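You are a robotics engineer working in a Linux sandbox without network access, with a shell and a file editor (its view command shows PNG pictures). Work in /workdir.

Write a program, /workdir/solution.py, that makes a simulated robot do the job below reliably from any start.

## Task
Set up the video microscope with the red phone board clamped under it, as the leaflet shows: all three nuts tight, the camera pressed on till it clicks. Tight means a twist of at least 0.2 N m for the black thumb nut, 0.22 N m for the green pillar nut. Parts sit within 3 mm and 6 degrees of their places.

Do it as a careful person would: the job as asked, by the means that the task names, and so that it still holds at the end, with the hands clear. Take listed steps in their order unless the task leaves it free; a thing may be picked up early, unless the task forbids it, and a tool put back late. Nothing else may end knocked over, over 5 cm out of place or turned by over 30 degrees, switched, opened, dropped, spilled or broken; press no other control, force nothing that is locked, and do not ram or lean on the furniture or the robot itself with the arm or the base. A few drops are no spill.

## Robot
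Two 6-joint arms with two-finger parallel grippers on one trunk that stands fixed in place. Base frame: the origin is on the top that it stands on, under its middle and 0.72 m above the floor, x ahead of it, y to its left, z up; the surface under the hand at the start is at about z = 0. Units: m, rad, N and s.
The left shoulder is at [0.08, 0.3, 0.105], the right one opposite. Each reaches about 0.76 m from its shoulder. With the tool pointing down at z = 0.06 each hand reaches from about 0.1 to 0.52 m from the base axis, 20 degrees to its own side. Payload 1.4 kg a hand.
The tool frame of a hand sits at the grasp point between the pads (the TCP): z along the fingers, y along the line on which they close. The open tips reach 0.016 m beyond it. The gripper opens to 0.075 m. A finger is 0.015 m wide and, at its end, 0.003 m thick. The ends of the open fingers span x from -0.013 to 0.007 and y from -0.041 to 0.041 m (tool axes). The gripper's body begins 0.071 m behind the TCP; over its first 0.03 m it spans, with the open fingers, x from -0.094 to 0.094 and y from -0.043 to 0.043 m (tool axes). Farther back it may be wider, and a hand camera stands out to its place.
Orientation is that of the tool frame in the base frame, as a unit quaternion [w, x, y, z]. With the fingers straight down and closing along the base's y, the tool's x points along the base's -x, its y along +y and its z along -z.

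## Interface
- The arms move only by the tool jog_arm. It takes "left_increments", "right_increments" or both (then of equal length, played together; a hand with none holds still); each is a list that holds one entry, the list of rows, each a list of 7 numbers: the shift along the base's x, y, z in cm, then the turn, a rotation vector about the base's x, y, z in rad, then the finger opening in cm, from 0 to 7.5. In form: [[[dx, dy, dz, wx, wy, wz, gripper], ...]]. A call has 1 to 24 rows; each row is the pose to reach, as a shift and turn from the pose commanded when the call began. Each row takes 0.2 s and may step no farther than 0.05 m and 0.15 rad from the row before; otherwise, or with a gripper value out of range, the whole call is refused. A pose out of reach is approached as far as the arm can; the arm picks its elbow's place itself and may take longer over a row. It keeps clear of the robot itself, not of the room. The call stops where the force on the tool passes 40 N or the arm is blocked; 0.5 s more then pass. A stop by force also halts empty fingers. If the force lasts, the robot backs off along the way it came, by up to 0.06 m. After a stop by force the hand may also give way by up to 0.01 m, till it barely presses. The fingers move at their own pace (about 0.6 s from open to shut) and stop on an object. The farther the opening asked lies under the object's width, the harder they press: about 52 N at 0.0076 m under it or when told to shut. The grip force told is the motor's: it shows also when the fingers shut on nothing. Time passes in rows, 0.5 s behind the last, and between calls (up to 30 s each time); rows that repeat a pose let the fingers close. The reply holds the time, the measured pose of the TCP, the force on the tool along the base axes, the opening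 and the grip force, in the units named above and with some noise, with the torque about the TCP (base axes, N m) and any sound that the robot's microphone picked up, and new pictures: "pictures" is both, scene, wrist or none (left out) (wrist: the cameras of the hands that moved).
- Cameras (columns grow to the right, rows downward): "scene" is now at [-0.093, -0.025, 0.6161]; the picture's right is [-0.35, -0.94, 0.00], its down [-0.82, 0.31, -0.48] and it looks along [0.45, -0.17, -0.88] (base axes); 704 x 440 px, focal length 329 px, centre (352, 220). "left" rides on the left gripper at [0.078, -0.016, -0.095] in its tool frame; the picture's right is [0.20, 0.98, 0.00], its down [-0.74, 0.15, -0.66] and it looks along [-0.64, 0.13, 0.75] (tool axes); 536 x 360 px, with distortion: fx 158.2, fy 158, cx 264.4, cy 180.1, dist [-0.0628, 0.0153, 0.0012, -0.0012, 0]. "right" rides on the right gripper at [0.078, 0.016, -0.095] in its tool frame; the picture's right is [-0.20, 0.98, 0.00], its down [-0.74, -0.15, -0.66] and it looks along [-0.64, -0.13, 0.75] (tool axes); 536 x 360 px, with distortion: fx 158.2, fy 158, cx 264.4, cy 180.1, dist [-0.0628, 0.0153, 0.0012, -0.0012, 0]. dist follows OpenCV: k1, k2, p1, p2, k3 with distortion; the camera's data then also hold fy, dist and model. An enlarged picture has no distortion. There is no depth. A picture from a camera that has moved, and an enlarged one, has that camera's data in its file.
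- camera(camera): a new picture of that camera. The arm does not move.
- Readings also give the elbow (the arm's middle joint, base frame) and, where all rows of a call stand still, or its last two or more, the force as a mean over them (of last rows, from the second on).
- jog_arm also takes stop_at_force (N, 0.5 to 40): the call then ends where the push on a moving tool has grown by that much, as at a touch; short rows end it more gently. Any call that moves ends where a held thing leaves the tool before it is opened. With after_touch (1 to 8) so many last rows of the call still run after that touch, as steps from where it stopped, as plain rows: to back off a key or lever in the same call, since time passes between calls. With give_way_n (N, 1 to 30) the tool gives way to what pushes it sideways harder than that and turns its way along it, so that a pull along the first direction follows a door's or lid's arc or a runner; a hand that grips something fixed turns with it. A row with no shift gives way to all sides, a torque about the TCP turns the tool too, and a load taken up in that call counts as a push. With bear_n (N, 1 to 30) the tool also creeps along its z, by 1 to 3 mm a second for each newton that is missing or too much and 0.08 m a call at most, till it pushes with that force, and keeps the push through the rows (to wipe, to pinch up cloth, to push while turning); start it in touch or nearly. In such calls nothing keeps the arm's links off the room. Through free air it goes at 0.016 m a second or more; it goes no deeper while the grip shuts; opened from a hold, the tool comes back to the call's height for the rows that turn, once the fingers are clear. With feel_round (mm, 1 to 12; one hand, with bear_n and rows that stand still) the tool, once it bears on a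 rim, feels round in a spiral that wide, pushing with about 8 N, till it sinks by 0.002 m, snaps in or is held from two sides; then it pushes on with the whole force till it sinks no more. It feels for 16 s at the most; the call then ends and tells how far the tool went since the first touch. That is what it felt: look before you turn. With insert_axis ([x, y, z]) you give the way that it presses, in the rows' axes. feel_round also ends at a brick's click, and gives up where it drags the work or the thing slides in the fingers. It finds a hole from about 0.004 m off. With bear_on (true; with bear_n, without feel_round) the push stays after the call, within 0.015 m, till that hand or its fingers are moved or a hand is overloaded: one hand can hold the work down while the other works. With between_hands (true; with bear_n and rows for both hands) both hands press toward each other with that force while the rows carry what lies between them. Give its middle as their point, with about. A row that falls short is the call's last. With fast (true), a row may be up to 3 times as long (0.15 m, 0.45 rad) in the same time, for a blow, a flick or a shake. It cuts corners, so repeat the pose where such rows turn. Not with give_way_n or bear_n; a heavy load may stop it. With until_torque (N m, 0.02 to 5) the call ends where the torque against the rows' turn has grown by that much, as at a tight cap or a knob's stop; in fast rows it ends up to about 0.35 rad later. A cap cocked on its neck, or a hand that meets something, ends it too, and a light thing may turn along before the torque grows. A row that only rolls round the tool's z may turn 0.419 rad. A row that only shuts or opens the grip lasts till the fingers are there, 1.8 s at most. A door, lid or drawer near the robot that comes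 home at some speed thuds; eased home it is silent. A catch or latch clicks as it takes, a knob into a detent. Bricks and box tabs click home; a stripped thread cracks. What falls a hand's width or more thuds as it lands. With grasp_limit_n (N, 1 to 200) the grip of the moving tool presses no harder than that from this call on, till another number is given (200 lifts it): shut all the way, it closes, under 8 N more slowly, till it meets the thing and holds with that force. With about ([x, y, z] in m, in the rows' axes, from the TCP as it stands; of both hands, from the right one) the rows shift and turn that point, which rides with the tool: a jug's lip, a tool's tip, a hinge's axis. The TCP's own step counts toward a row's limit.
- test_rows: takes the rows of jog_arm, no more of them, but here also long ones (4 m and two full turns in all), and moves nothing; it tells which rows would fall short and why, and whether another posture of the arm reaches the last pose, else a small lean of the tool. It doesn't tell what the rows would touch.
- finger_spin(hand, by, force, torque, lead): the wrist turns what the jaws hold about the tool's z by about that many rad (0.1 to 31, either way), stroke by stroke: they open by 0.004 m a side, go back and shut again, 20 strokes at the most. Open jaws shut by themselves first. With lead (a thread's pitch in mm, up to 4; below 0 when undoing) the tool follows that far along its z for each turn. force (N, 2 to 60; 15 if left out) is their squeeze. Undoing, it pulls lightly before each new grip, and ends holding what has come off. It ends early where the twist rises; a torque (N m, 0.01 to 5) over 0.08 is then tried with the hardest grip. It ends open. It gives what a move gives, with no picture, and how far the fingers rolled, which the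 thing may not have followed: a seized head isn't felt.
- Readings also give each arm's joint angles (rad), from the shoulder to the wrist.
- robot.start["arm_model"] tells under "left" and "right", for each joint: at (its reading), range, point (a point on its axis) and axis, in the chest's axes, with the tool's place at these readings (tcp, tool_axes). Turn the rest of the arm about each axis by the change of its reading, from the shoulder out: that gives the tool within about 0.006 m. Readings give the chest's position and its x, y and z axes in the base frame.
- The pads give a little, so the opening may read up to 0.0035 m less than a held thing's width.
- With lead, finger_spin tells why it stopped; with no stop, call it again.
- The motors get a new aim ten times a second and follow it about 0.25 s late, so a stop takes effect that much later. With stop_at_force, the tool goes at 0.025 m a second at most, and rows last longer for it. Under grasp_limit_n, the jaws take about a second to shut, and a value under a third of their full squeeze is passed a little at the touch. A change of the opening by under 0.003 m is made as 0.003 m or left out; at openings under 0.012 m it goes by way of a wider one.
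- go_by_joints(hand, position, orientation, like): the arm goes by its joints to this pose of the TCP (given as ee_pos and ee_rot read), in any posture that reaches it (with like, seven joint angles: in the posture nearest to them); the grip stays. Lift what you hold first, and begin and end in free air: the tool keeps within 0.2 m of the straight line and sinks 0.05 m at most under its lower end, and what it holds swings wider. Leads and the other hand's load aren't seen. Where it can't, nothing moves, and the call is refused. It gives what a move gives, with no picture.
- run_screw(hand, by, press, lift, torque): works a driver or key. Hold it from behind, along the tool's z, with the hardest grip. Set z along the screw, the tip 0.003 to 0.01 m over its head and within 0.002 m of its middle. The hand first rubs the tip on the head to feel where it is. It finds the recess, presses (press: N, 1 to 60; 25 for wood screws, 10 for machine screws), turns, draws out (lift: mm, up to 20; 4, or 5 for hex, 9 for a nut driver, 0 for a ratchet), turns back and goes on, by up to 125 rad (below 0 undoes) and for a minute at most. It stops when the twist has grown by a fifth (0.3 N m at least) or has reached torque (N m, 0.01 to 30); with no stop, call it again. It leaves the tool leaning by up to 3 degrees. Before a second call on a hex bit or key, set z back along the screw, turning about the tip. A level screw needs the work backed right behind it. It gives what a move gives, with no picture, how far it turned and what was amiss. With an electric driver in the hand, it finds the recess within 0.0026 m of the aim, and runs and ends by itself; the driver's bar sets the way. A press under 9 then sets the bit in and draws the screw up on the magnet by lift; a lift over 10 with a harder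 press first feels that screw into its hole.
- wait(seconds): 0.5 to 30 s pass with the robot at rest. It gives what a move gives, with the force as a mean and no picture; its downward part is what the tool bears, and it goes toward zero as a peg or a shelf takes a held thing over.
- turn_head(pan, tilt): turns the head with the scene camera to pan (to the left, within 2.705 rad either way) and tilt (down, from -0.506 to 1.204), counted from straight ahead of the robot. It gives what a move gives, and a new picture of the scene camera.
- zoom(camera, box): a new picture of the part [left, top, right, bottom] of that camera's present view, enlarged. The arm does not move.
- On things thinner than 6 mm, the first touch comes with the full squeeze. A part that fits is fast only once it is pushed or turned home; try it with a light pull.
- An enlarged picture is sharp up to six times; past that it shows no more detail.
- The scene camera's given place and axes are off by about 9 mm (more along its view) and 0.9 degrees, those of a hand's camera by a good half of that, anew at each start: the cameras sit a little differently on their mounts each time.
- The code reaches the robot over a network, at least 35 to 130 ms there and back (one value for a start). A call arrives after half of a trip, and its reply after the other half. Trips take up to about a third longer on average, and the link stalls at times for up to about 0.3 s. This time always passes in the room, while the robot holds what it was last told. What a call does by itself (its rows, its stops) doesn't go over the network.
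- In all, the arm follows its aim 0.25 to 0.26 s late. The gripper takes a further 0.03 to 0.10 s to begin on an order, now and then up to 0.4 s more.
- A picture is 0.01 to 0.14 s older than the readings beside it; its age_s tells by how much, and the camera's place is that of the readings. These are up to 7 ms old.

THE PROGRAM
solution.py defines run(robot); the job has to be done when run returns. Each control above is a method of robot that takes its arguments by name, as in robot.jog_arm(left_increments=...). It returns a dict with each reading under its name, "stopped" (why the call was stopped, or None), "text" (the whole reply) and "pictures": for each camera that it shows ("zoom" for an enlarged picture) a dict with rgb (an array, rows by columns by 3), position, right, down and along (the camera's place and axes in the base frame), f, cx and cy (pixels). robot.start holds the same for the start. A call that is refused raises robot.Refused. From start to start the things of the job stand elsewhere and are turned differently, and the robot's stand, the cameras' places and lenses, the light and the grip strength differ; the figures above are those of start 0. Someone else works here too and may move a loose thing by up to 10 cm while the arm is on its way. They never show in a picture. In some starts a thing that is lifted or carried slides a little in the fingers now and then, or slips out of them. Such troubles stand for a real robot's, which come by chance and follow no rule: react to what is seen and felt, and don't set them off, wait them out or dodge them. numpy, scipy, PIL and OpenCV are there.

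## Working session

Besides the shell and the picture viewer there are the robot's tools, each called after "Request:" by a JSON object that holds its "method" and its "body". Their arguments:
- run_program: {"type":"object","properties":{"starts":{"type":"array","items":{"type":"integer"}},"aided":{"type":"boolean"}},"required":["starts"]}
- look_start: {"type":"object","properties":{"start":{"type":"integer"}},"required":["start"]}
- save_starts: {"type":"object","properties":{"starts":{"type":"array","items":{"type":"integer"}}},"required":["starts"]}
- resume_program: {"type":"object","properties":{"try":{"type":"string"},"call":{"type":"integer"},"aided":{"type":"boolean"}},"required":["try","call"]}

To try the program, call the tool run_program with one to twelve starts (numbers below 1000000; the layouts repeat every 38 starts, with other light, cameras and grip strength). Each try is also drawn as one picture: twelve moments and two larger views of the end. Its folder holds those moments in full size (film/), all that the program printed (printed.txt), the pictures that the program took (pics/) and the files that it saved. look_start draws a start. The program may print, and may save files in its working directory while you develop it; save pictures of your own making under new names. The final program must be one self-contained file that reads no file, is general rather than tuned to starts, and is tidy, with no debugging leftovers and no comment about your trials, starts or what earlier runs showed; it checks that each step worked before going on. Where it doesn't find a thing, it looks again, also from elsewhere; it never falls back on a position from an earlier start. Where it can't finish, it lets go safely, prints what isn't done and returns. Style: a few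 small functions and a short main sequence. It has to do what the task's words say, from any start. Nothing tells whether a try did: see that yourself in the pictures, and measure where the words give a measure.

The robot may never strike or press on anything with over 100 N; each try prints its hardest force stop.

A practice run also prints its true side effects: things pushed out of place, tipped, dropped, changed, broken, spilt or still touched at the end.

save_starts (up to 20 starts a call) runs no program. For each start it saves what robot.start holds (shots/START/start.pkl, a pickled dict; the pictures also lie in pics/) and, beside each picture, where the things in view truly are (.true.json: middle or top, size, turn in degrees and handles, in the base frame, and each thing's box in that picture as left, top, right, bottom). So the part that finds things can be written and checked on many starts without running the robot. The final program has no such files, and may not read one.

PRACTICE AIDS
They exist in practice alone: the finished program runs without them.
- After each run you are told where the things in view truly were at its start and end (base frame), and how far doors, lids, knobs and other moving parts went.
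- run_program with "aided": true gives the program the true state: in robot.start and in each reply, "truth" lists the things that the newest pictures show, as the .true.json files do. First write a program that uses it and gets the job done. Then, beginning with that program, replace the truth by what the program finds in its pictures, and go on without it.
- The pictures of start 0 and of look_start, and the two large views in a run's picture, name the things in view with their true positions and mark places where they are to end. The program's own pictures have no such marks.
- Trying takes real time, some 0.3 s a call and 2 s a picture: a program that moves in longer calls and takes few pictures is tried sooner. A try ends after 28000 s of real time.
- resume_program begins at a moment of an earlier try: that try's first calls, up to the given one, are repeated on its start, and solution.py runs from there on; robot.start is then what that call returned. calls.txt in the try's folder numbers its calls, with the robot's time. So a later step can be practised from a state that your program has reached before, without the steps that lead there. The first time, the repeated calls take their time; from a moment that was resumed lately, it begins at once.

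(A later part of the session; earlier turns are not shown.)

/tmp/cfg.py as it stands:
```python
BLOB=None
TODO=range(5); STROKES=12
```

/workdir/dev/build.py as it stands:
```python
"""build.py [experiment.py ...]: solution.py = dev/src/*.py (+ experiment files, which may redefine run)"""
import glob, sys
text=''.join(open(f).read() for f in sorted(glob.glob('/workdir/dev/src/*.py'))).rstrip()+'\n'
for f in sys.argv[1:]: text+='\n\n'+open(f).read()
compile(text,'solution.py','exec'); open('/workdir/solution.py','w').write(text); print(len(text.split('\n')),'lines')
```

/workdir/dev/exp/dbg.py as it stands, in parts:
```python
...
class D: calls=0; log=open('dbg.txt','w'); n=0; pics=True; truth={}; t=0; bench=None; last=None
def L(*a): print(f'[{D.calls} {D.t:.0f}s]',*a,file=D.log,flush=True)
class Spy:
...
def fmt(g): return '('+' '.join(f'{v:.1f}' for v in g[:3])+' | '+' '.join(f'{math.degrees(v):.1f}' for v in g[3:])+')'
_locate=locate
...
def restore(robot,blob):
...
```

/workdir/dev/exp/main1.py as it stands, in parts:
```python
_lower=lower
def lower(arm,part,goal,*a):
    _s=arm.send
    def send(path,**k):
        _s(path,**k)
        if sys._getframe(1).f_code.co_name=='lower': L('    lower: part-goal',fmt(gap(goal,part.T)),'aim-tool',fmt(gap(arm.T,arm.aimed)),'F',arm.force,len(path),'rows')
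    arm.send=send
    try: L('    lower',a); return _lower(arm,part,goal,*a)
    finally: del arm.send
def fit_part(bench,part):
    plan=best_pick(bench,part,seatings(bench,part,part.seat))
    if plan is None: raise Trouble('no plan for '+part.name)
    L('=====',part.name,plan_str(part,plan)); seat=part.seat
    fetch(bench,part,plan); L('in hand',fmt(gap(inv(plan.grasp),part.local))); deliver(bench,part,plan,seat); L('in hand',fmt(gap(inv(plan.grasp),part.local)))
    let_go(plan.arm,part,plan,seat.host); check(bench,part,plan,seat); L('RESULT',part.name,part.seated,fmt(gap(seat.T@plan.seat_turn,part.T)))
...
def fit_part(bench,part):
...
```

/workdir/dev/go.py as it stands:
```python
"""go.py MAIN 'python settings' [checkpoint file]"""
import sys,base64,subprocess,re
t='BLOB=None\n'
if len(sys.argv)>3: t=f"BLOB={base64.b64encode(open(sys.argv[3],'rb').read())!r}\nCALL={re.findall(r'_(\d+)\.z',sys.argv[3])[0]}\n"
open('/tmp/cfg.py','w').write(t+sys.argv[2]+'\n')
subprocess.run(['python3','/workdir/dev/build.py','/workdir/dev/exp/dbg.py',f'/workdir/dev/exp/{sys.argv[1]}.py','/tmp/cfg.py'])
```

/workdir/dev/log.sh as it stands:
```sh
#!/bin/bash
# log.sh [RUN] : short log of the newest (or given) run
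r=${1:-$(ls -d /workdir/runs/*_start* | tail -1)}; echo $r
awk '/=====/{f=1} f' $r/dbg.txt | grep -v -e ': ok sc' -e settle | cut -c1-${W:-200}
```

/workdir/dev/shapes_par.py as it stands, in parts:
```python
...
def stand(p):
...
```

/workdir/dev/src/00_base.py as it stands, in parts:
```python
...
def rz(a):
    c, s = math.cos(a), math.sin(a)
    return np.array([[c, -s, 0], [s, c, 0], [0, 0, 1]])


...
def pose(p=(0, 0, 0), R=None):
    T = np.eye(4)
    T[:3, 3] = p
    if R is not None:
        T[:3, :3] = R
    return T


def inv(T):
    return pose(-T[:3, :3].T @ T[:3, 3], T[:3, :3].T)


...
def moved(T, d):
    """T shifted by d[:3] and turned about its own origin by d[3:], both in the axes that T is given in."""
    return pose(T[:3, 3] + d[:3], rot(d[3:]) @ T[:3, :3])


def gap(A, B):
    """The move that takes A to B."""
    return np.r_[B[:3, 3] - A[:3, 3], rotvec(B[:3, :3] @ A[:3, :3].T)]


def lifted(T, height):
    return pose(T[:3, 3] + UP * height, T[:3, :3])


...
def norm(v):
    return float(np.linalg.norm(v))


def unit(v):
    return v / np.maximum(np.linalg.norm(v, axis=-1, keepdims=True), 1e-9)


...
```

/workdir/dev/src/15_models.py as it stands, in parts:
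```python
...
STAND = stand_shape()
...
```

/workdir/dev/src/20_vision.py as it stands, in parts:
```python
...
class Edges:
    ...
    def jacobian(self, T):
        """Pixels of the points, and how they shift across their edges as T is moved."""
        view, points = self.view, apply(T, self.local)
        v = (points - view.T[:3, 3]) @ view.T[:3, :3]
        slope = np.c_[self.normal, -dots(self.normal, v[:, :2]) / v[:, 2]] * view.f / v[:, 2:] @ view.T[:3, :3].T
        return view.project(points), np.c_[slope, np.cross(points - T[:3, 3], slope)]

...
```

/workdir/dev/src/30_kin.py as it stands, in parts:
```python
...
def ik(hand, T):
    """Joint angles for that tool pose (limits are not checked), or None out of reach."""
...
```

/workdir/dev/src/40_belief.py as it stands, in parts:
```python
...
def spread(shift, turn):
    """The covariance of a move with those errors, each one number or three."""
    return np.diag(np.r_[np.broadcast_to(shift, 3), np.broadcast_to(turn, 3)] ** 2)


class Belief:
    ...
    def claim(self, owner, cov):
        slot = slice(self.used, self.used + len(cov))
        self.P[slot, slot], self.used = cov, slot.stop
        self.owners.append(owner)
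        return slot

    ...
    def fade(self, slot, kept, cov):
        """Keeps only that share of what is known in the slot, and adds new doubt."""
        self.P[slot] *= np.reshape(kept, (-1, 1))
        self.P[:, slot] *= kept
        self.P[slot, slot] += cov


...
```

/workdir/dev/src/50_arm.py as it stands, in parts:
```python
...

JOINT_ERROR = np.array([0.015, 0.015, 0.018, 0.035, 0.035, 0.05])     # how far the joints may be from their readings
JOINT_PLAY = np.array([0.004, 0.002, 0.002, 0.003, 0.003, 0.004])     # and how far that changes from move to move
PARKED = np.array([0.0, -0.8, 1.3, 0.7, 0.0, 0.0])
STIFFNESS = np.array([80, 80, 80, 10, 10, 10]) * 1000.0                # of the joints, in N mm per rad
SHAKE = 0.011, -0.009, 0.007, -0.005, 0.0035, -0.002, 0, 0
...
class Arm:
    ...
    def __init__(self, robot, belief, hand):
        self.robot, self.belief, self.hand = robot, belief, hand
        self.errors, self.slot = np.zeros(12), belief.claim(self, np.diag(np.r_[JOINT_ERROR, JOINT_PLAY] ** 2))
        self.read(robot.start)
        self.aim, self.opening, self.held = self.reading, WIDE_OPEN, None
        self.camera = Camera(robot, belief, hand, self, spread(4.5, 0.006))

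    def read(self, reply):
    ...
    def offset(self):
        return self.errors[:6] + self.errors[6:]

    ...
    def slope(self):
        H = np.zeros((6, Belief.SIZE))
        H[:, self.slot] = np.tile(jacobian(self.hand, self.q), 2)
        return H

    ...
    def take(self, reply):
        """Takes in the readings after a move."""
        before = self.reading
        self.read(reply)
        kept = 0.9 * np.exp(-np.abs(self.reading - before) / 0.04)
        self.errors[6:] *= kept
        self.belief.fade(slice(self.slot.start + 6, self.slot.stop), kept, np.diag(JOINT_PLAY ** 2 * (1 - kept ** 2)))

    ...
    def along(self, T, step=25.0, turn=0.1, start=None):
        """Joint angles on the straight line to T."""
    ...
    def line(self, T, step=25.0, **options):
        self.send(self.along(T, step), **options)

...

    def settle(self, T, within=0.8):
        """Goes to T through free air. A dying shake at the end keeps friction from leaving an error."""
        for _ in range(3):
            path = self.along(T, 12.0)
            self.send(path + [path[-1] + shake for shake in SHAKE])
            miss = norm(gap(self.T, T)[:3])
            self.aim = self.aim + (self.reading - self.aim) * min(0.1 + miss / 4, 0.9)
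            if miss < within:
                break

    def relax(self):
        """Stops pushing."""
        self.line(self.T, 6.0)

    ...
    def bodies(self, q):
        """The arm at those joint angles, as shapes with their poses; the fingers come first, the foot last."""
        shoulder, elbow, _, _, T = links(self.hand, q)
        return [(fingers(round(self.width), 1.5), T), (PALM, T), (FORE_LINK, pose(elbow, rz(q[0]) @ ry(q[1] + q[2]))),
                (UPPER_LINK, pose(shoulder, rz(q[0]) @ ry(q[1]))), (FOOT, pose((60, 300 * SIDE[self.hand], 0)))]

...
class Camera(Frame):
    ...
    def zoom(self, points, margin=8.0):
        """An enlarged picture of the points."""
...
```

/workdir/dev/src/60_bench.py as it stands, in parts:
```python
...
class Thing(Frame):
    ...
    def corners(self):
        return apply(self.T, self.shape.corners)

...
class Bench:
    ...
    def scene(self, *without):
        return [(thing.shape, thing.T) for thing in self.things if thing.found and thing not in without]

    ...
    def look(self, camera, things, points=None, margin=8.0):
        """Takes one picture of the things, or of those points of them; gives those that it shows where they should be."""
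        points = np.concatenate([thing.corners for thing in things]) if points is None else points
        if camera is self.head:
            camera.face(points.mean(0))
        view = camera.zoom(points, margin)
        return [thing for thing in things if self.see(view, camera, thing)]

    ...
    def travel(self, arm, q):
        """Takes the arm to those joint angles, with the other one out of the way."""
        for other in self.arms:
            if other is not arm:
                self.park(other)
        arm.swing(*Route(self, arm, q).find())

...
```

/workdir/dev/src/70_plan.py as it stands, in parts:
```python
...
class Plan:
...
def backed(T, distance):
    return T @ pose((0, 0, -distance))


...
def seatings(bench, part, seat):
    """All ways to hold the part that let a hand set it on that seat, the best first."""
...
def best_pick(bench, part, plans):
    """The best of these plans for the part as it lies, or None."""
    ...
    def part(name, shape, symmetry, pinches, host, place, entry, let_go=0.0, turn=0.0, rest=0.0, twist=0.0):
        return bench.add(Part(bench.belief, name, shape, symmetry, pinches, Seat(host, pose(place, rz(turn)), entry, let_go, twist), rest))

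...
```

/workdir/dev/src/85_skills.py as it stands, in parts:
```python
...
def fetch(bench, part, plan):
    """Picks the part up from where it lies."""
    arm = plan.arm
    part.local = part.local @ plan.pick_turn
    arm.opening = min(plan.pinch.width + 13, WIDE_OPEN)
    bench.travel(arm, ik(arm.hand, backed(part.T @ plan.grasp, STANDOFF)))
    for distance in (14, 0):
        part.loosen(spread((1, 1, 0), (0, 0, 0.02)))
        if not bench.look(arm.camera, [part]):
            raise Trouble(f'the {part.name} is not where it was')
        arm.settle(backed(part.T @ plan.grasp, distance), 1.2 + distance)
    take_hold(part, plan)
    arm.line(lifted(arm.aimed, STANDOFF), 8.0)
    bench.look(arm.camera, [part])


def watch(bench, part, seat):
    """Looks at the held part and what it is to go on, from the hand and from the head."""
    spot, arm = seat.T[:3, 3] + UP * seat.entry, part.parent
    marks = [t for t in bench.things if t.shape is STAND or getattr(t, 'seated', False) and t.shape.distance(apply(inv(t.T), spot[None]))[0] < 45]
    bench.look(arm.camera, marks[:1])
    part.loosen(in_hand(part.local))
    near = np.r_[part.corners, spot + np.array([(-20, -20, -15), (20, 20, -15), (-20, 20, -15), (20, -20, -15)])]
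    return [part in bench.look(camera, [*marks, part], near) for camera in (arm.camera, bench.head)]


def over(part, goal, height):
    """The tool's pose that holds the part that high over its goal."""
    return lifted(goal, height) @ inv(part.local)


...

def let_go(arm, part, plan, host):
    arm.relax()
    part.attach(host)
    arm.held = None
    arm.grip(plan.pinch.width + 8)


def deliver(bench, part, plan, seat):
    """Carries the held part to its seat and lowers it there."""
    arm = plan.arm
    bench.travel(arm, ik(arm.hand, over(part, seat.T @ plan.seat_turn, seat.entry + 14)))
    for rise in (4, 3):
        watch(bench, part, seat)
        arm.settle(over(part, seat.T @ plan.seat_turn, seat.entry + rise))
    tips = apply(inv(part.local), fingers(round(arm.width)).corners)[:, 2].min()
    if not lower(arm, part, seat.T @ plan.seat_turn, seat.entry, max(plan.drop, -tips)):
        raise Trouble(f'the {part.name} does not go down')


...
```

View /workdir/m.png

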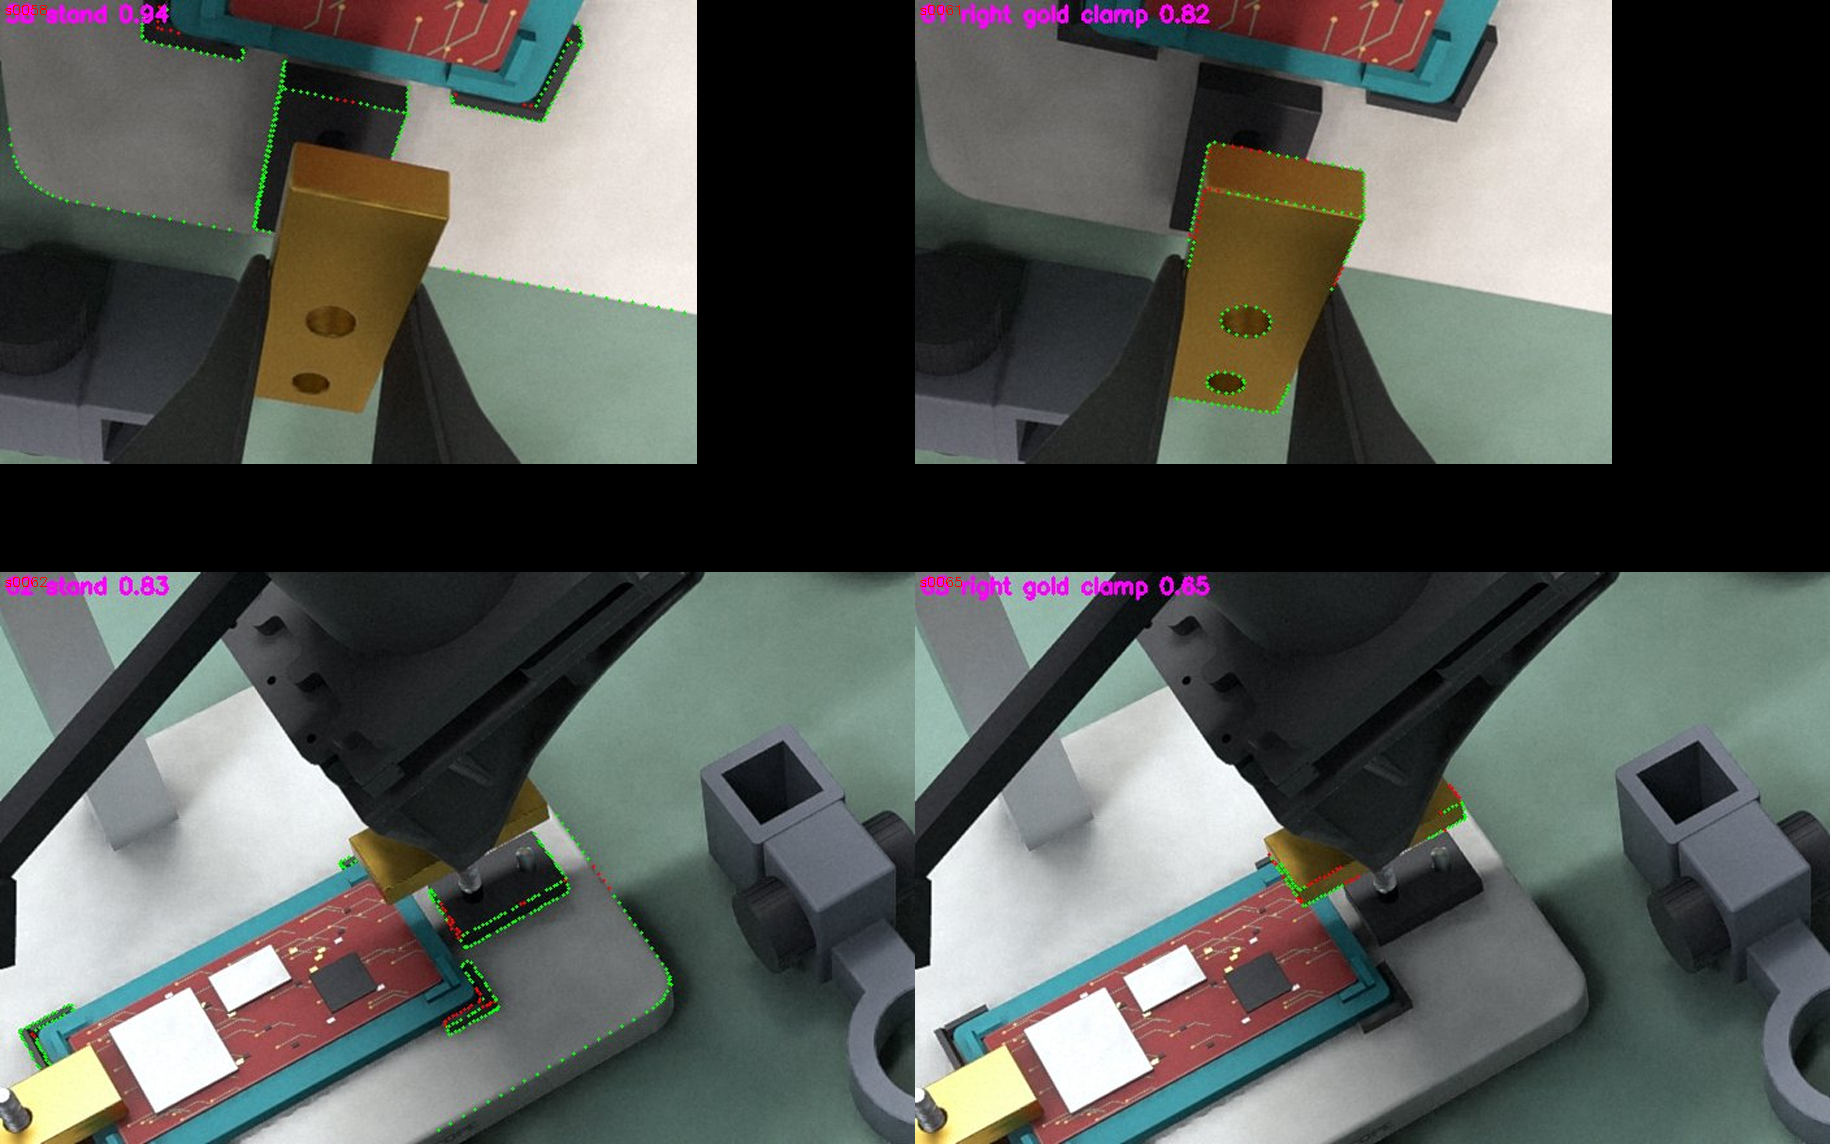

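```bash
cd /workdir && cat > dev/exp/e26.py <<'E'
def gauge(bench,arm,stand,tag,target=None):
    cam=arm.camera; v=cam.zoom(stand.corners[stand.corners[:,2]<40]); v.T=cam.T
    f=_locate(v,STAND,stand.T,spread(2,0.01),bench.scene(stand)+arm.bodies(arm.q)[:1])
    true=stand.T@inv(f.T)@arm.T
    L(f'{tag} true-read',fmt(gap(arm.T,true)),'read-aim',fmt(gap(arm.aimed,arm.T))[:16],'dq',((arm.reading-arm.aim)*1000).round().astype(int),'true-goal',gap(target,true)[:3].round(1),f'sc {f.score:.2f}', 'F',arm.force)
def run(robot):
    robot=Spy(robot); bench,stand,parts=restore(robot,BLOB); D.calls=CALL; L('=====')
    arm=bench.arms[0]; part=parts[3]
    plan=best_pick(bench,part,seatings(bench,part,part.seat)); arm=plan.arm
    T=lifted(part.seat.T@plan.grasp,50)
    bench.travel(arm,ik(arm.hand,T)); arm.errors[:6]+=arm.errors[6:]; arm.errors[6:]=0
    arm.take=arm.read
    rng=np.random.default_rng(0); q=ik(arm.hand,T); J=jacobian(arm.hand,q)
    signs=min((np.array(s) for s in product((1,-1),repeat=6) if s[0]>0),key=lambda s:norm((J@s)[:3]*(1,1,2))); L('signs',signs,J[:3]@signs,J[:3].sum(1))
    for name,s in (('A',np.ones(6)),('B',signs),('C',-signs)):
        for k in range(6):
            away=ik(arm.hand,moved(T,np.r_[rng.normal(0,4,3),0,0,0]))
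            arm.send([away,away,away,q]+[q+s*a for a in SHAKE]); gauge(bench,arm,stand,name,T)
    t=unit(J[:3,0])
    for d in (3,6,9,6,3,0,-3,-6,-3,0):
        U=pose(t*d)@T; arm.line(U); gauge(bench,arm,stand,f'tang {d}',U)
    for amp in (0,0.004,0.006):
      for k in range(4):
        U=lifted(T,7); u=ik(arm.hand,U); arm.send([u,u]+[u+signs*a for a in SHAKE])
        path=arm.along(T,1.2); arm.send([p+amp*signs*(-1)**k for k,p in enumerate(path)]+path[-1:]); gauge(bench,arm,stand,f'down {amp}',T)
E
python3 dev/go.py e26 '' runs/025_start0/ck_3_144.z
```

```text
1617 lines
```

Request:
{"method": "resume_program", "body": {"try": "025_start0", "call": 144, "aided": true}}

```text
start 0: the program ran to its end; ended at 376 s after 93 calls; force stops 0; side effects: none; picture: runs/026_start0/film.png
truly, at the start (base frame, m): teal board cradle middle [0.459, -0.101, 0.004], turned -153.0 degrees; red phone board middle [0.354, 0.078, 0.01], turned -87.0 degrees; gold board clamp middle [0.449, 0.059, 0.004], turned -140.0 degrees; gold board clamp middle [0.407, 0.166, 0.004], turned -5.0 degrees; long black spacer middle [0.272, 0.127, 0.028], turned 99.0 degrees; short orange spacer middle [0.06, 0.132, 0.01], turned -96.0 degrees; white ring lamp middle [0.134, -0.095, 0.011], turned 176.0 degrees; grey focus arm middle [0.205, -0.234, 0.02], turned -90.0 degrees; black zoom lens middle [0.475, -0.346, 0.043], turned -148.0 degrees; black monitor bracket middle [0.207, -0.359, 0.012], turned -4.0 degrees; thick silver washer middle [0.421, -0.223, 0.003], turned 121.0 degrees; small white monitor middle [0.532, 0.14, 0.043], turned -81.0 degrees; black thumb nut middle [0.202, 0.078, 0.008], turned -40.0 degrees; black thumb nut middle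 [0.11, 0.125, 0.008], turned 57.0 degrees; blue microscope camera middle [0.35, -0.321, 0.02], turned -67.0 degrees; red thumb nut middle [0.39, 0.345, 0.008], turned -90.0 degrees
truly, at the end (base frame, m): teal board cradle middle [0.277, -0.085, 0.02], turned -90.0 degrees; red phone board middle [0.278, -0.086, 0.023], turned -90.0 degrees; gold board clamp middle [0.278, -0.02, 0.026], turned 91.0 degrees; gold board clamp middle [0.407, 0.166, 0.004], turned -5.0 degrees; long black spacer middle [0.272, 0.127, 0.028], turned 99.0 degrees; short orange spacer middle [0.06, 0.132, 0.01], turned -96.0 degrees; white ring lamp middle [0.134, -0.095, 0.011], turned 176.0 degrees; grey focus arm middle [0.205, -0.234, 0.02], turned -90.0 degrees; black zoom lens middle [0.475, -0.346, 0.043], turned -148.0 degrees; black monitor bracket middle [0.207, -0.359, 0.012], turned -4.0 degrees; thick silver washer middle [0.421, -0.223, 0.003], turned 121.0 degrees; black thumb nut middle [0.202, 0.078, 0.008], turned -40.0 degrees; black thumb nut middle [0.11, 0.125, 0.008], turned 57.0 degrees; blue microscope camera middle [0.35, -0.321, 0.02], turned -67.0 degrees; green pillar nut middle [0.217, -0.459, 0.008], turned 144.0 degrees; microscope base middle [0.302, -0.085, 0.099], turned -90.0 degrees
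```

```bash
cd /workdir && dev/log.sh | cut -d' ' -f3-
```

```text
/workdir/runs/026_start0
=====
signs [ 1  1 -1  1  1 -1] [ 227.4   200.47 -225.72] [ 145.46  543.83 -793.82]
A true-read (3.1 -0.8 0.4 | 0.4 0.2 0.2) read-aim (0.2 -0.4 0.3 |  dq [-1  4 -8  5 -2  1] true-goal [ 3.3 -1.1  0.8] sc 0.93 F [ 0.1 -0.8  0.5]
A true-read (2.8 -1.1 -0.2 | 0.5 0.3 0.2) read-aim (1.9 0.6 1.3 | - dq [ 3  2 -8  5 -2 -1] true-goal [ 4.8 -0.5  1.1] sc 0.93 F [ 2.  -3.4  1.9]
A true-read (3.3 -0.8 0.4 | 0.4 0.3 0.2) read-aim (0.4 0.2 -1.3 |  dq [ 1 -1  7 -5  1 -1] true-goal [ 3.7 -0.6 -0.9] sc 0.92 F [ 0.1 -0.9 -0.2]
A true-read (2.9 -1.0 0.5 | 0.3 0.3 0.2) read-aim (0.9 -0.4 1.4 |  dq [ 1  1 -8  3  1  4] true-goal [ 3.9 -1.3  1.9] sc 0.93 F [ 0.2 -1.   0.2]
A true-read (2.2 -1.4 0.1 | 0.4 0.2 0.1) read-aim (1.1 -0.3 1.3 |  dq [  2   3 -10   5   0  -1] true-goal [ 3.3 -1.7  1.3] sc 0.93 F [-0.5  0.8  0.2]
A true-read (3.7 -0.6 0.5 | 0.3 0.2 0.3) read-aim (-0.3 -0.6 0.2 | dq [-1  3 -7  3 -2 -1] true-goal [ 3.4 -1.2  0.7] sc 0.93 F [-1.2  3.8 -1.4]
B true-read (3.3 -0.6 0.3 | 0.3 0.3 0.2) read-aim (0.6 -0.2 0.1 |  dq [ 0  2 -3  1 -2  1] true-goal [ 4.  -0.8  0.4] sc 0.93 F [0.4 0.5 0.7]
B true-read (3.0 -0.9 0.3 | 0.4 0.3 0.1) read-aim (0.3 -0.5 0.2 |  dq [  0   8 -16   9  -2  -1] true-goal [ 3.4 -1.3  0.4] sc 0.93 F [-0.1 -0.7  0. ]
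B true-read (3.4 -0.8 0.4 | 0.3 0.2 0.2) read-aim (-0.3 -0.1 -1.9  dq [ 0  0  7 -6  2 -1] true-goal [ 3.  -0.9 -1.4] sc 0.92 F [-1.1  0.9 -0.4]
B true-read (3.9 -0.7 0.7 | 0.3 0.2 0.3) read-aim (0.8 -0.9 3.0 |  dq [  0   2 -15   6  -2  -3] true-goal [ 4.6 -1.6  3.7] sc 0.92 F [-1.4  1.4 -0.9]
B true-read (3.4 -1.1 -0.1 | 0.3 0.2 0.3) read-aim (0.4 -0.1 0.1 |  dq [ 0  0 -1  0  0  3] true-goal [ 3.8 -1.2  0. ] sc 0.93 F [ 1.1 -1.4  0. ]
B true-read (3.2 -1.0 0.2 | 0.4 0.3 0.3) read-aim (-0.1 -0.2 -1.6  dq [ -1  10 -12   8  -3   1] true-goal [ 3.1 -1.2 -1.5] sc 0.92 F [-0.8  0.4 -1.1]
C true-read (3.1 -1.0 0.5 | 0.4 0.3 0.1) read-aim (0.8 0.3 -0.6 |  dq [ 1  4 -5  3 -1  1] true-goal [ 3.9 -0.6 -0.1] sc 0.93 F [-0.6  0.6 -0.9]
C true-read (3.4 -0.7 0.4 | 0.4 0.2 0.2) read-aim (0.3 -0.5 0.9 |  dq [  0   4 -10   5   0  -1] true-goal [ 3.8 -1.2  1.3] sc 0.93 F [0.2 0.3 0.5]
C true-read (3.3 -0.9 0.2 | 0.4 0.3 0.2) read-aim (-1.0 -0.2 -2.4  dq [-1  2  6 -4  2  1] true-goal [ 2.3 -1.1 -2.2] sc 0.93 F [-0.4 -0.4  0.1]
C true-read (3.0 -1.1 0.6 | 0.4 0.2 0.2) read-aim (0.7 -0.2 1.5 |  dq [ 1  1 -7  3  1 -1] true-goal [ 3.7 -1.3  2. ] sc 0.92 F [-0.3  0.  -0.4]
C true-read (2.5 -1.2 0.5 | 0.4 0.3 0.1) read-aim (-0.0 0.6 -1.0 | dq [ 0 -1  6 -2 -2  1] true-goal [ 2.5 -0.6 -0.5] sc 0.93 F [0.1 0.5 0.1]
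C true-read (3.3 -1.0 0.5 | 0.4 0.2 0.3) read-aim (0.5 -0.9 2.4 |  dq [ 1 -2 -5  0  3  1] true-goal [ 3.8 -1.8  2.9] sc 0.93 F [0.3 0.6 0.8]
tang 3 true-read (2.1 -1.4 0.7 | 0.4 0.1 0.1) read-aim (-0.1 -1.6 3.6 | dq [ -1  -1 -12   3   3  -2] true-goal [ 2.  -3.   4.4] sc 0.93 F [-1.5  1.6 -1. ]
tang 6 true-read (2.2 -1.2 0.5 | 0.4 0.2 0.1) read-aim (0.7 -1.3 3.8 |  dq [  0  -2 -10   2   1  -2] true-goal [ 2.9 -2.5  4.4] sc 0.91 F [ 0.2 -0.4  0.5]
tang 9 true-read (2.3 -1.1 0.8 | 0.3 0.1 0.1) read-aim (0.5 -1.2 3.3 |  dq [-1 -2 -9  1 -1 -3] true-goal [ 2.7 -2.4  4.1] sc 0.91 F [-1.7  2.1  0.2]
tang 6 true-read (3.3 -0.7 0.7 | 0.3 0.2 0.2) read-aim (2.1 -0.3 3.1 |  dq [  3   0 -11   4  -1   3] true-goal [ 5.4 -1.   3.8] sc 0.93 F [-0.1  1.1 -0.6]
tang 3 true-read (4.5 -0.3 0.0 | 0.3 0.3 0.3) read-aim (2.6 0.5 3.2 | - dq [  5  -1 -10   5   0   5] true-goal [7.1 0.2 3.2] sc 0.92 F [ 1.2 -2.6  0.3]
tang 0 true-read (4.0 -0.4 0.4 | 0.3 0.2 0.2) read-aim (1.8 0.7 1.3 | - dq [ 4  1 -7  5  2  4] true-goal [5.8 0.3 1.7] sc 0.92 F [ 0.1 -1.5 -0.1]
tang -3 true-read (4.4 -0.3 0.4 | 0.4 0.2 0.3) read-aim (0.7 1.0 -1.4 |  dq [3 2 2 1 4 3] true-goal [ 5.1  0.7 -1.1] sc 0.92 F [ 0.7 -0.6  0.9]
tang -6 true-read (4.3 -0.5 0.3 | 0.4 0.2 0.3) read-aim (1.0 1.1 -0.9 |  dq [ 4  2 -1  3  6  4] true-goal [ 5.3  0.6 -0.6] sc 0.91 F [ 0.  -0.7 -0.6]
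tang -3 true-read (3.2 -1.0 0.5 | 0.3 0.3 0.2) read-aim (-0.1 -0.5 0.6 | dq [ 1  1 -5  2  4  0] true-goal [ 3.1 -1.5  1.1] sc 0.92 F [-1.4 -0.1 -0.4]
tang 0 true-read (2.0 -1.6 0.6 | 0.4 0.2 0.1) read-aim (-0.9 -1.1 0.6 | dq [-1  2 -5  1  2 -3] true-goal [ 1.1 -2.7  1.2] sc 0.93 F [-0.2  1.1 -0.4]
down 0 true-read (3.0 -0.9 0.3 | 0.3 0.3 0.2) read-aim (0.1 0.5 -1.8 |  dq [  1  10 -12  10   2  -1] true-goal [ 3.  -0.3 -1.5] sc 0.93 F [ 0.9 -1.1  0.1]
down 0 true-read (3.8 -0.7 0.5 | 0.3 0.3 0.3) read-aim (-0.2 0.6 -2.8 | dq [  0  13 -15  13  -2  -1] true-goal [ 3.6 -0.1 -2.4] sc 0.93 F [ 1.5 -0.9  0.1]
down 0 true-read (3.1 -0.9 0.3 | 0.4 0.3 0.2) read-aim (0.2 0.1 -2.8 |  dq [  0  15 -17  13  -2   4] true-goal [ 3.3 -0.8 -2.4] sc 0.93 F [ 0.1 -1.8  1.1]
down 0 true-read (2.9 -1.0 0.3 | 0.4 0.3 0.2) read-aim (0.4 0.6 -1.5 |  dq [  0  14 -21  17  -2   1] true-goal [ 3.2 -0.4 -1.1] sc 0.93 F [ 0.3 -1.1  0.7]
down 0.004 true-read (2.6 -1.3 0.7 | 0.4 0.2 0.1) read-aim (1.2 0.6 0.5 | 0 dq [  2   4 -10   8  -2   1] true-goal [ 3.8 -0.7  1.2] sc 0.92 F [-2.4  4.  -1.9]
down 0.004 true-read (3.2 -0.8 -0.3 | 0.4 0.4 0.2) read-aim (-0.3 0.7 -3.7 | dq [ 0  4  6 -2 -2  1] true-goal [ 2.9 -0.1 -4. ] sc 0.93 F [ 1.  -0.5  1.5]
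down 0.004 true-read (4.2 -0.6 0.9 | 0.3 0.3 0.3) read-aim (-1.4 -0.5 -1.7  dq [-3  8 -8  6 -2  1] true-goal [ 2.8 -1.1 -0.8] sc 0.93 F [ 0.   1.1 -0.1]
down 0.004 true-read (3.4 -0.6 0.1 | 0.4 0.3 0.3) read-aim (-0.1 0.1 -3.6 | dq [-1  9 -2  2 -2 -1] true-goal [ 3.3 -0.5 -3.5] sc 0.92 F [ 0.3 -1.3 -0.2]
down 0.006 true-read (3.9 -0.5 0.5 | 0.3 0.3 0.3) read-aim (-1.0 -0.0 -1.7  dq [-4  2  2  0 -4  3] true-goal [ 2.8 -0.5 -1.3] sc 0.92 F [-2.9  4.8 -1.5]
down 0.006 true-read (3.1 -1.1 0.8 | 0.3 0.2 0.2) read-aim (-0.3 -0.6 -0.4  dq [ -2  10 -17  12  -1   3] true-goal [ 2.8 -1.6  0.4] sc 0.92 F [-1.   1.5 -1.3]
down 0.006 true-read (2.1 -1.5 -0.1 | 0.4 0.2 0.0) read-aim (1.0 -0.2 1.7 |  dq [  1   4 -14   8  -2   1] true-goal [ 3.2 -1.7  1.6] sc 0.92 F [ 1.8 -3.4  1. ]
down 0.006 true-read (2.7 -1.3 0.9 | 0.3 0.2 0.2) read-aim (-0.5 -0.7 0.1 | dq [ -2   6 -11   7  -2  -1] true-goal [ 2.2 -2.   0.9] sc 0.93 F [-1.6  1.2 -0.7]
```

```bash
cd /workdir && python3 - <<'E'
s=open('dev/src/50_arm.py').read()
s=s.replace('''JOINT_ERROR = np.array([0.015, 0.015, 0.018, 0.035, 0.035, 0.05])     # how far the joints may be from their readings
JOINT_PLAY = np.array([0.004, 0.002, 0.002, 0.003, 0.003, 0.004])     # and how far that changes from move to move
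''','''# How far the joints may be from their readings: for good, in one posture, and after one move.
JOINT_ERROR = np.array([[15, 15, 18, 35, 35, 50], [4, 4, 5, 6, 6, 6], [1.5, 0.6, 0.6, 1, 1.5, 2]]) / 1000
''')
s=s.replace("np.zeros(12), belief.claim(self, np.diag(np.r_[JOINT_ERROR, JOINT_PLAY] ** 2))","np.zeros(18), belief.claim(self, np.diag(JOINT_ERROR.ravel() ** 2))")
s=s.replace("return self.errors[:6] + self.errors[6:]","return self.errors.reshape(3, 6).sum(0)")
s=s.replace("np.tile(jacobian(self.hand, self.q), 2)","np.tile(jacobian(self.hand, self.q), 3)")
a=s.index("        kept = 0.9 * np.exp"); b=s.index("    def send(")
s=s[:a]+'''        kept = np.repeat([1, math.exp(-(norm(self.reading - before) / 0.6) ** 2), 0], 6)
        self.errors *= kept
        self.belief.fade(self.slot, kept, np.diag(JOINT_ERROR.ravel() ** 2 * (1 - kept ** 2)))

'''+s[b:]
a=s.index("    def settle("); b=s.index("    def relax(")
s=s[:a]+'''    def shake(self, q):
        """A dying shake about q, which keeps friction from leaving an error; it moves the tool as little as can be."""
        J = jacobian(self.hand, q)[:3] * np.array([[1], [1], [2]])
        signs = min(product((1, -1), (1.3,), (1.3, -1.3), *[(1, -1)] * 3), key=lambda s: norm(J @ s))
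        return [q + size * np.array(signs) for size in SHAKE]

    def settle(self, T, within=(0.8, 0.8, 0.8)):
        """Goes to T through free air."""
        for _ in range(3):
            path = self.along(T, 12.0)
            self.send(path + self.shake(path[-1]))
            if norm(gap(self.T, T)[:3] / within) < 1:
                break

'''+s[b:]
open('dev/src/50_arm.py','w').write(s)

s=open('dev/src/85_skills.py').read()
a=s.index('def lower('); b=s.index('def let_go(')
s=s[:a]+'''def lower(bench, part, seat, turn, end):
    """Lets the part down till it is end mm over its seat. Where it catches, it is raised and tried again close by."""
    arm, level, drift, misses = part.parent, seat.entry, np.zeros(3), 0
    while misses < 24:
        beside = rz(2.4 * misses)[:, 0] * 0.27 * math.sqrt(misses)
        goal = pose(beside - drift) @ seat.T @ turn
        arm.settle(over(part, goal, level + 4), (1.2, 1.2, 2.5))
        aim = level - 6
        while True:
            arm.line(over(part, goal, max(aim, end - 4)), 2.0)
            miss = gap(goal, part.T)[:3]
            if miss[2] < end + min(max(0.4 * (seat.entry - end), 0.8), 2.5):
                return True
            if miss[2] > aim + 3.5:
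                break
            aim = miss[2] - 14
        level, misses = min(miss[2] + 0.5, seat.entry + 2), misses + 1
        bench.look(arm.camera, [t for t in bench.things if t.shape is STAND])
    return False


'''+s[b:]
s=s.replace('''    for rise in (4, 3):
        watch(bench, part, seat)
        arm.settle(over(part, seat.T @ plan.seat_turn, seat.entry + rise))
''','''    watch(bench, part, seat)
    arm.settle(over(part, seat.T @ plan.seat_turn, seat.entry + 5), 3)
    watch(bench, part, seat)
''')
s=s.replace("lower(arm, part, seat.T @ plan.seat_turn, seat.entry, max(plan.drop, -tips))","lower(bench, part, seat, plan.seat_turn, max(plan.drop, -tips))")
s=s.replace("arm.settle(backed(part.T @ plan.grasp, distance), 1.2 + distance)","arm.settle(backed(part.T @ plan.grasp, distance), (1.5 + distance, 1.5 + distance, 0.8 + distance))")
open('dev/src/85_skills.py','w').write(s)

s=open('dev/exp/main1.py').read()
b=s.index('def fit_part(')
s='''_lower=lower
def lower(bench,part,seat,turn,end):
    arm=part.parent; _s=arm.line
    def line(*a,**k):
        _s(*a,**k); L('    lower: part-goal',fmt(gap(seat.T@turn,part.T)),'aim-tool',fmt(gap(arm.T,arm.aimed)),'F',arm.force)
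    arm.line=line
    try: return _lower(bench,part,seat,turn,end)
    finally: del arm.line
'''+s[s.index('def run('):]
open('dev/exp/main1.py','w').write(s)
E
python3 dev/go.py main1 'TODO=range(6); STROKES=12'
```

```text
1654 lines
```

Request:
{"method": "run_program", "body": {"starts": [0], "aided": true}}

```text
start 0: the program ran to its end; ended at 978 s after 544 calls; force stops 0; side effects: none; picture: runs/027_start0/film.png
truly, at the start (base frame, m): teal board cradle middle [0.459, -0.101, 0.004], turned -153.0 degrees; red phone board middle [0.354, 0.078, 0.01], turned -87.0 degrees; gold board clamp middle [0.449, 0.059, 0.004], turned -140.0 degrees; gold board clamp middle [0.407, 0.166, 0.004], turned -5.0 degrees; long black spacer middle [0.272, 0.127, 0.028], turned 99.0 degrees; short orange spacer middle [0.06, 0.132, 0.01], turned -96.0 degrees; white ring lamp middle [0.134, -0.095, 0.011], turned 176.0 degrees; grey focus arm middle [0.205, -0.234, 0.02], turned -90.0 degrees; black zoom lens middle [0.475, -0.346, 0.043], turned -148.0 degrees; black monitor bracket middle [0.207, -0.359, 0.012], turned -4.0 degrees; thick silver washer middle [0.421, -0.223, 0.003], turned 121.0 degrees; small white monitor middle [0.532, 0.14, 0.043], turned -81.0 degrees; black thumb nut middle [0.202, 0.078, 0.008], turned -40.0 degrees; black thumb nut middle [0.11, 0.125, 0.008], turned 57.0 degrees; blue microscope camera middle [0.35, -0.321, 0.02], turned -67.0 degrees; red thumb nut middle [0.39, 0.345, 0.008], turned -90.0 degrees
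truly, at the end (base frame, m): teal board cradle middle [0.278, -0.085, 0.02], turned -91.0 degrees; red phone board middle [0.278, -0.085, 0.023], turned -91.0 degrees; gold board clamp middle [0.278, -0.019, 0.026], turned 90.0 degrees; gold board clamp middle [0.277, -0.149, 0.026], turned -90.0 degrees; long black spacer middle [0.272, 0.127, 0.028], turned 99.0 degrees; short orange spacer middle [0.06, 0.132, 0.01], turned -96.0 degrees; white ring lamp middle [0.134, -0.095, 0.011], turned 176.0 degrees; grey focus arm middle [0.205, -0.234, 0.02], turned -90.0 degrees; black zoom lens middle [0.475, -0.346, 0.043], turned -148.0 degrees; black monitor bracket middle [0.207, -0.359, 0.012], turned -4.0 degrees; thick silver washer middle [0.421, -0.223, 0.003], turned 121.0 degrees; small white monitor middle [0.532, 0.14, 0.043], turned -81.0 degrees; black thumb nut middle [0.277, -0.15, 0.042], turned 119.0 degrees; black thumb nut middle [0.278, -0.018, 0.041], turned -111.0 degrees; blue microscope camera middle [0.35, -0.321, 0.02], turned -67.0 degrees; microscope base middle [0.302, -0.084, 0.099], turned -90.0 degrees
```

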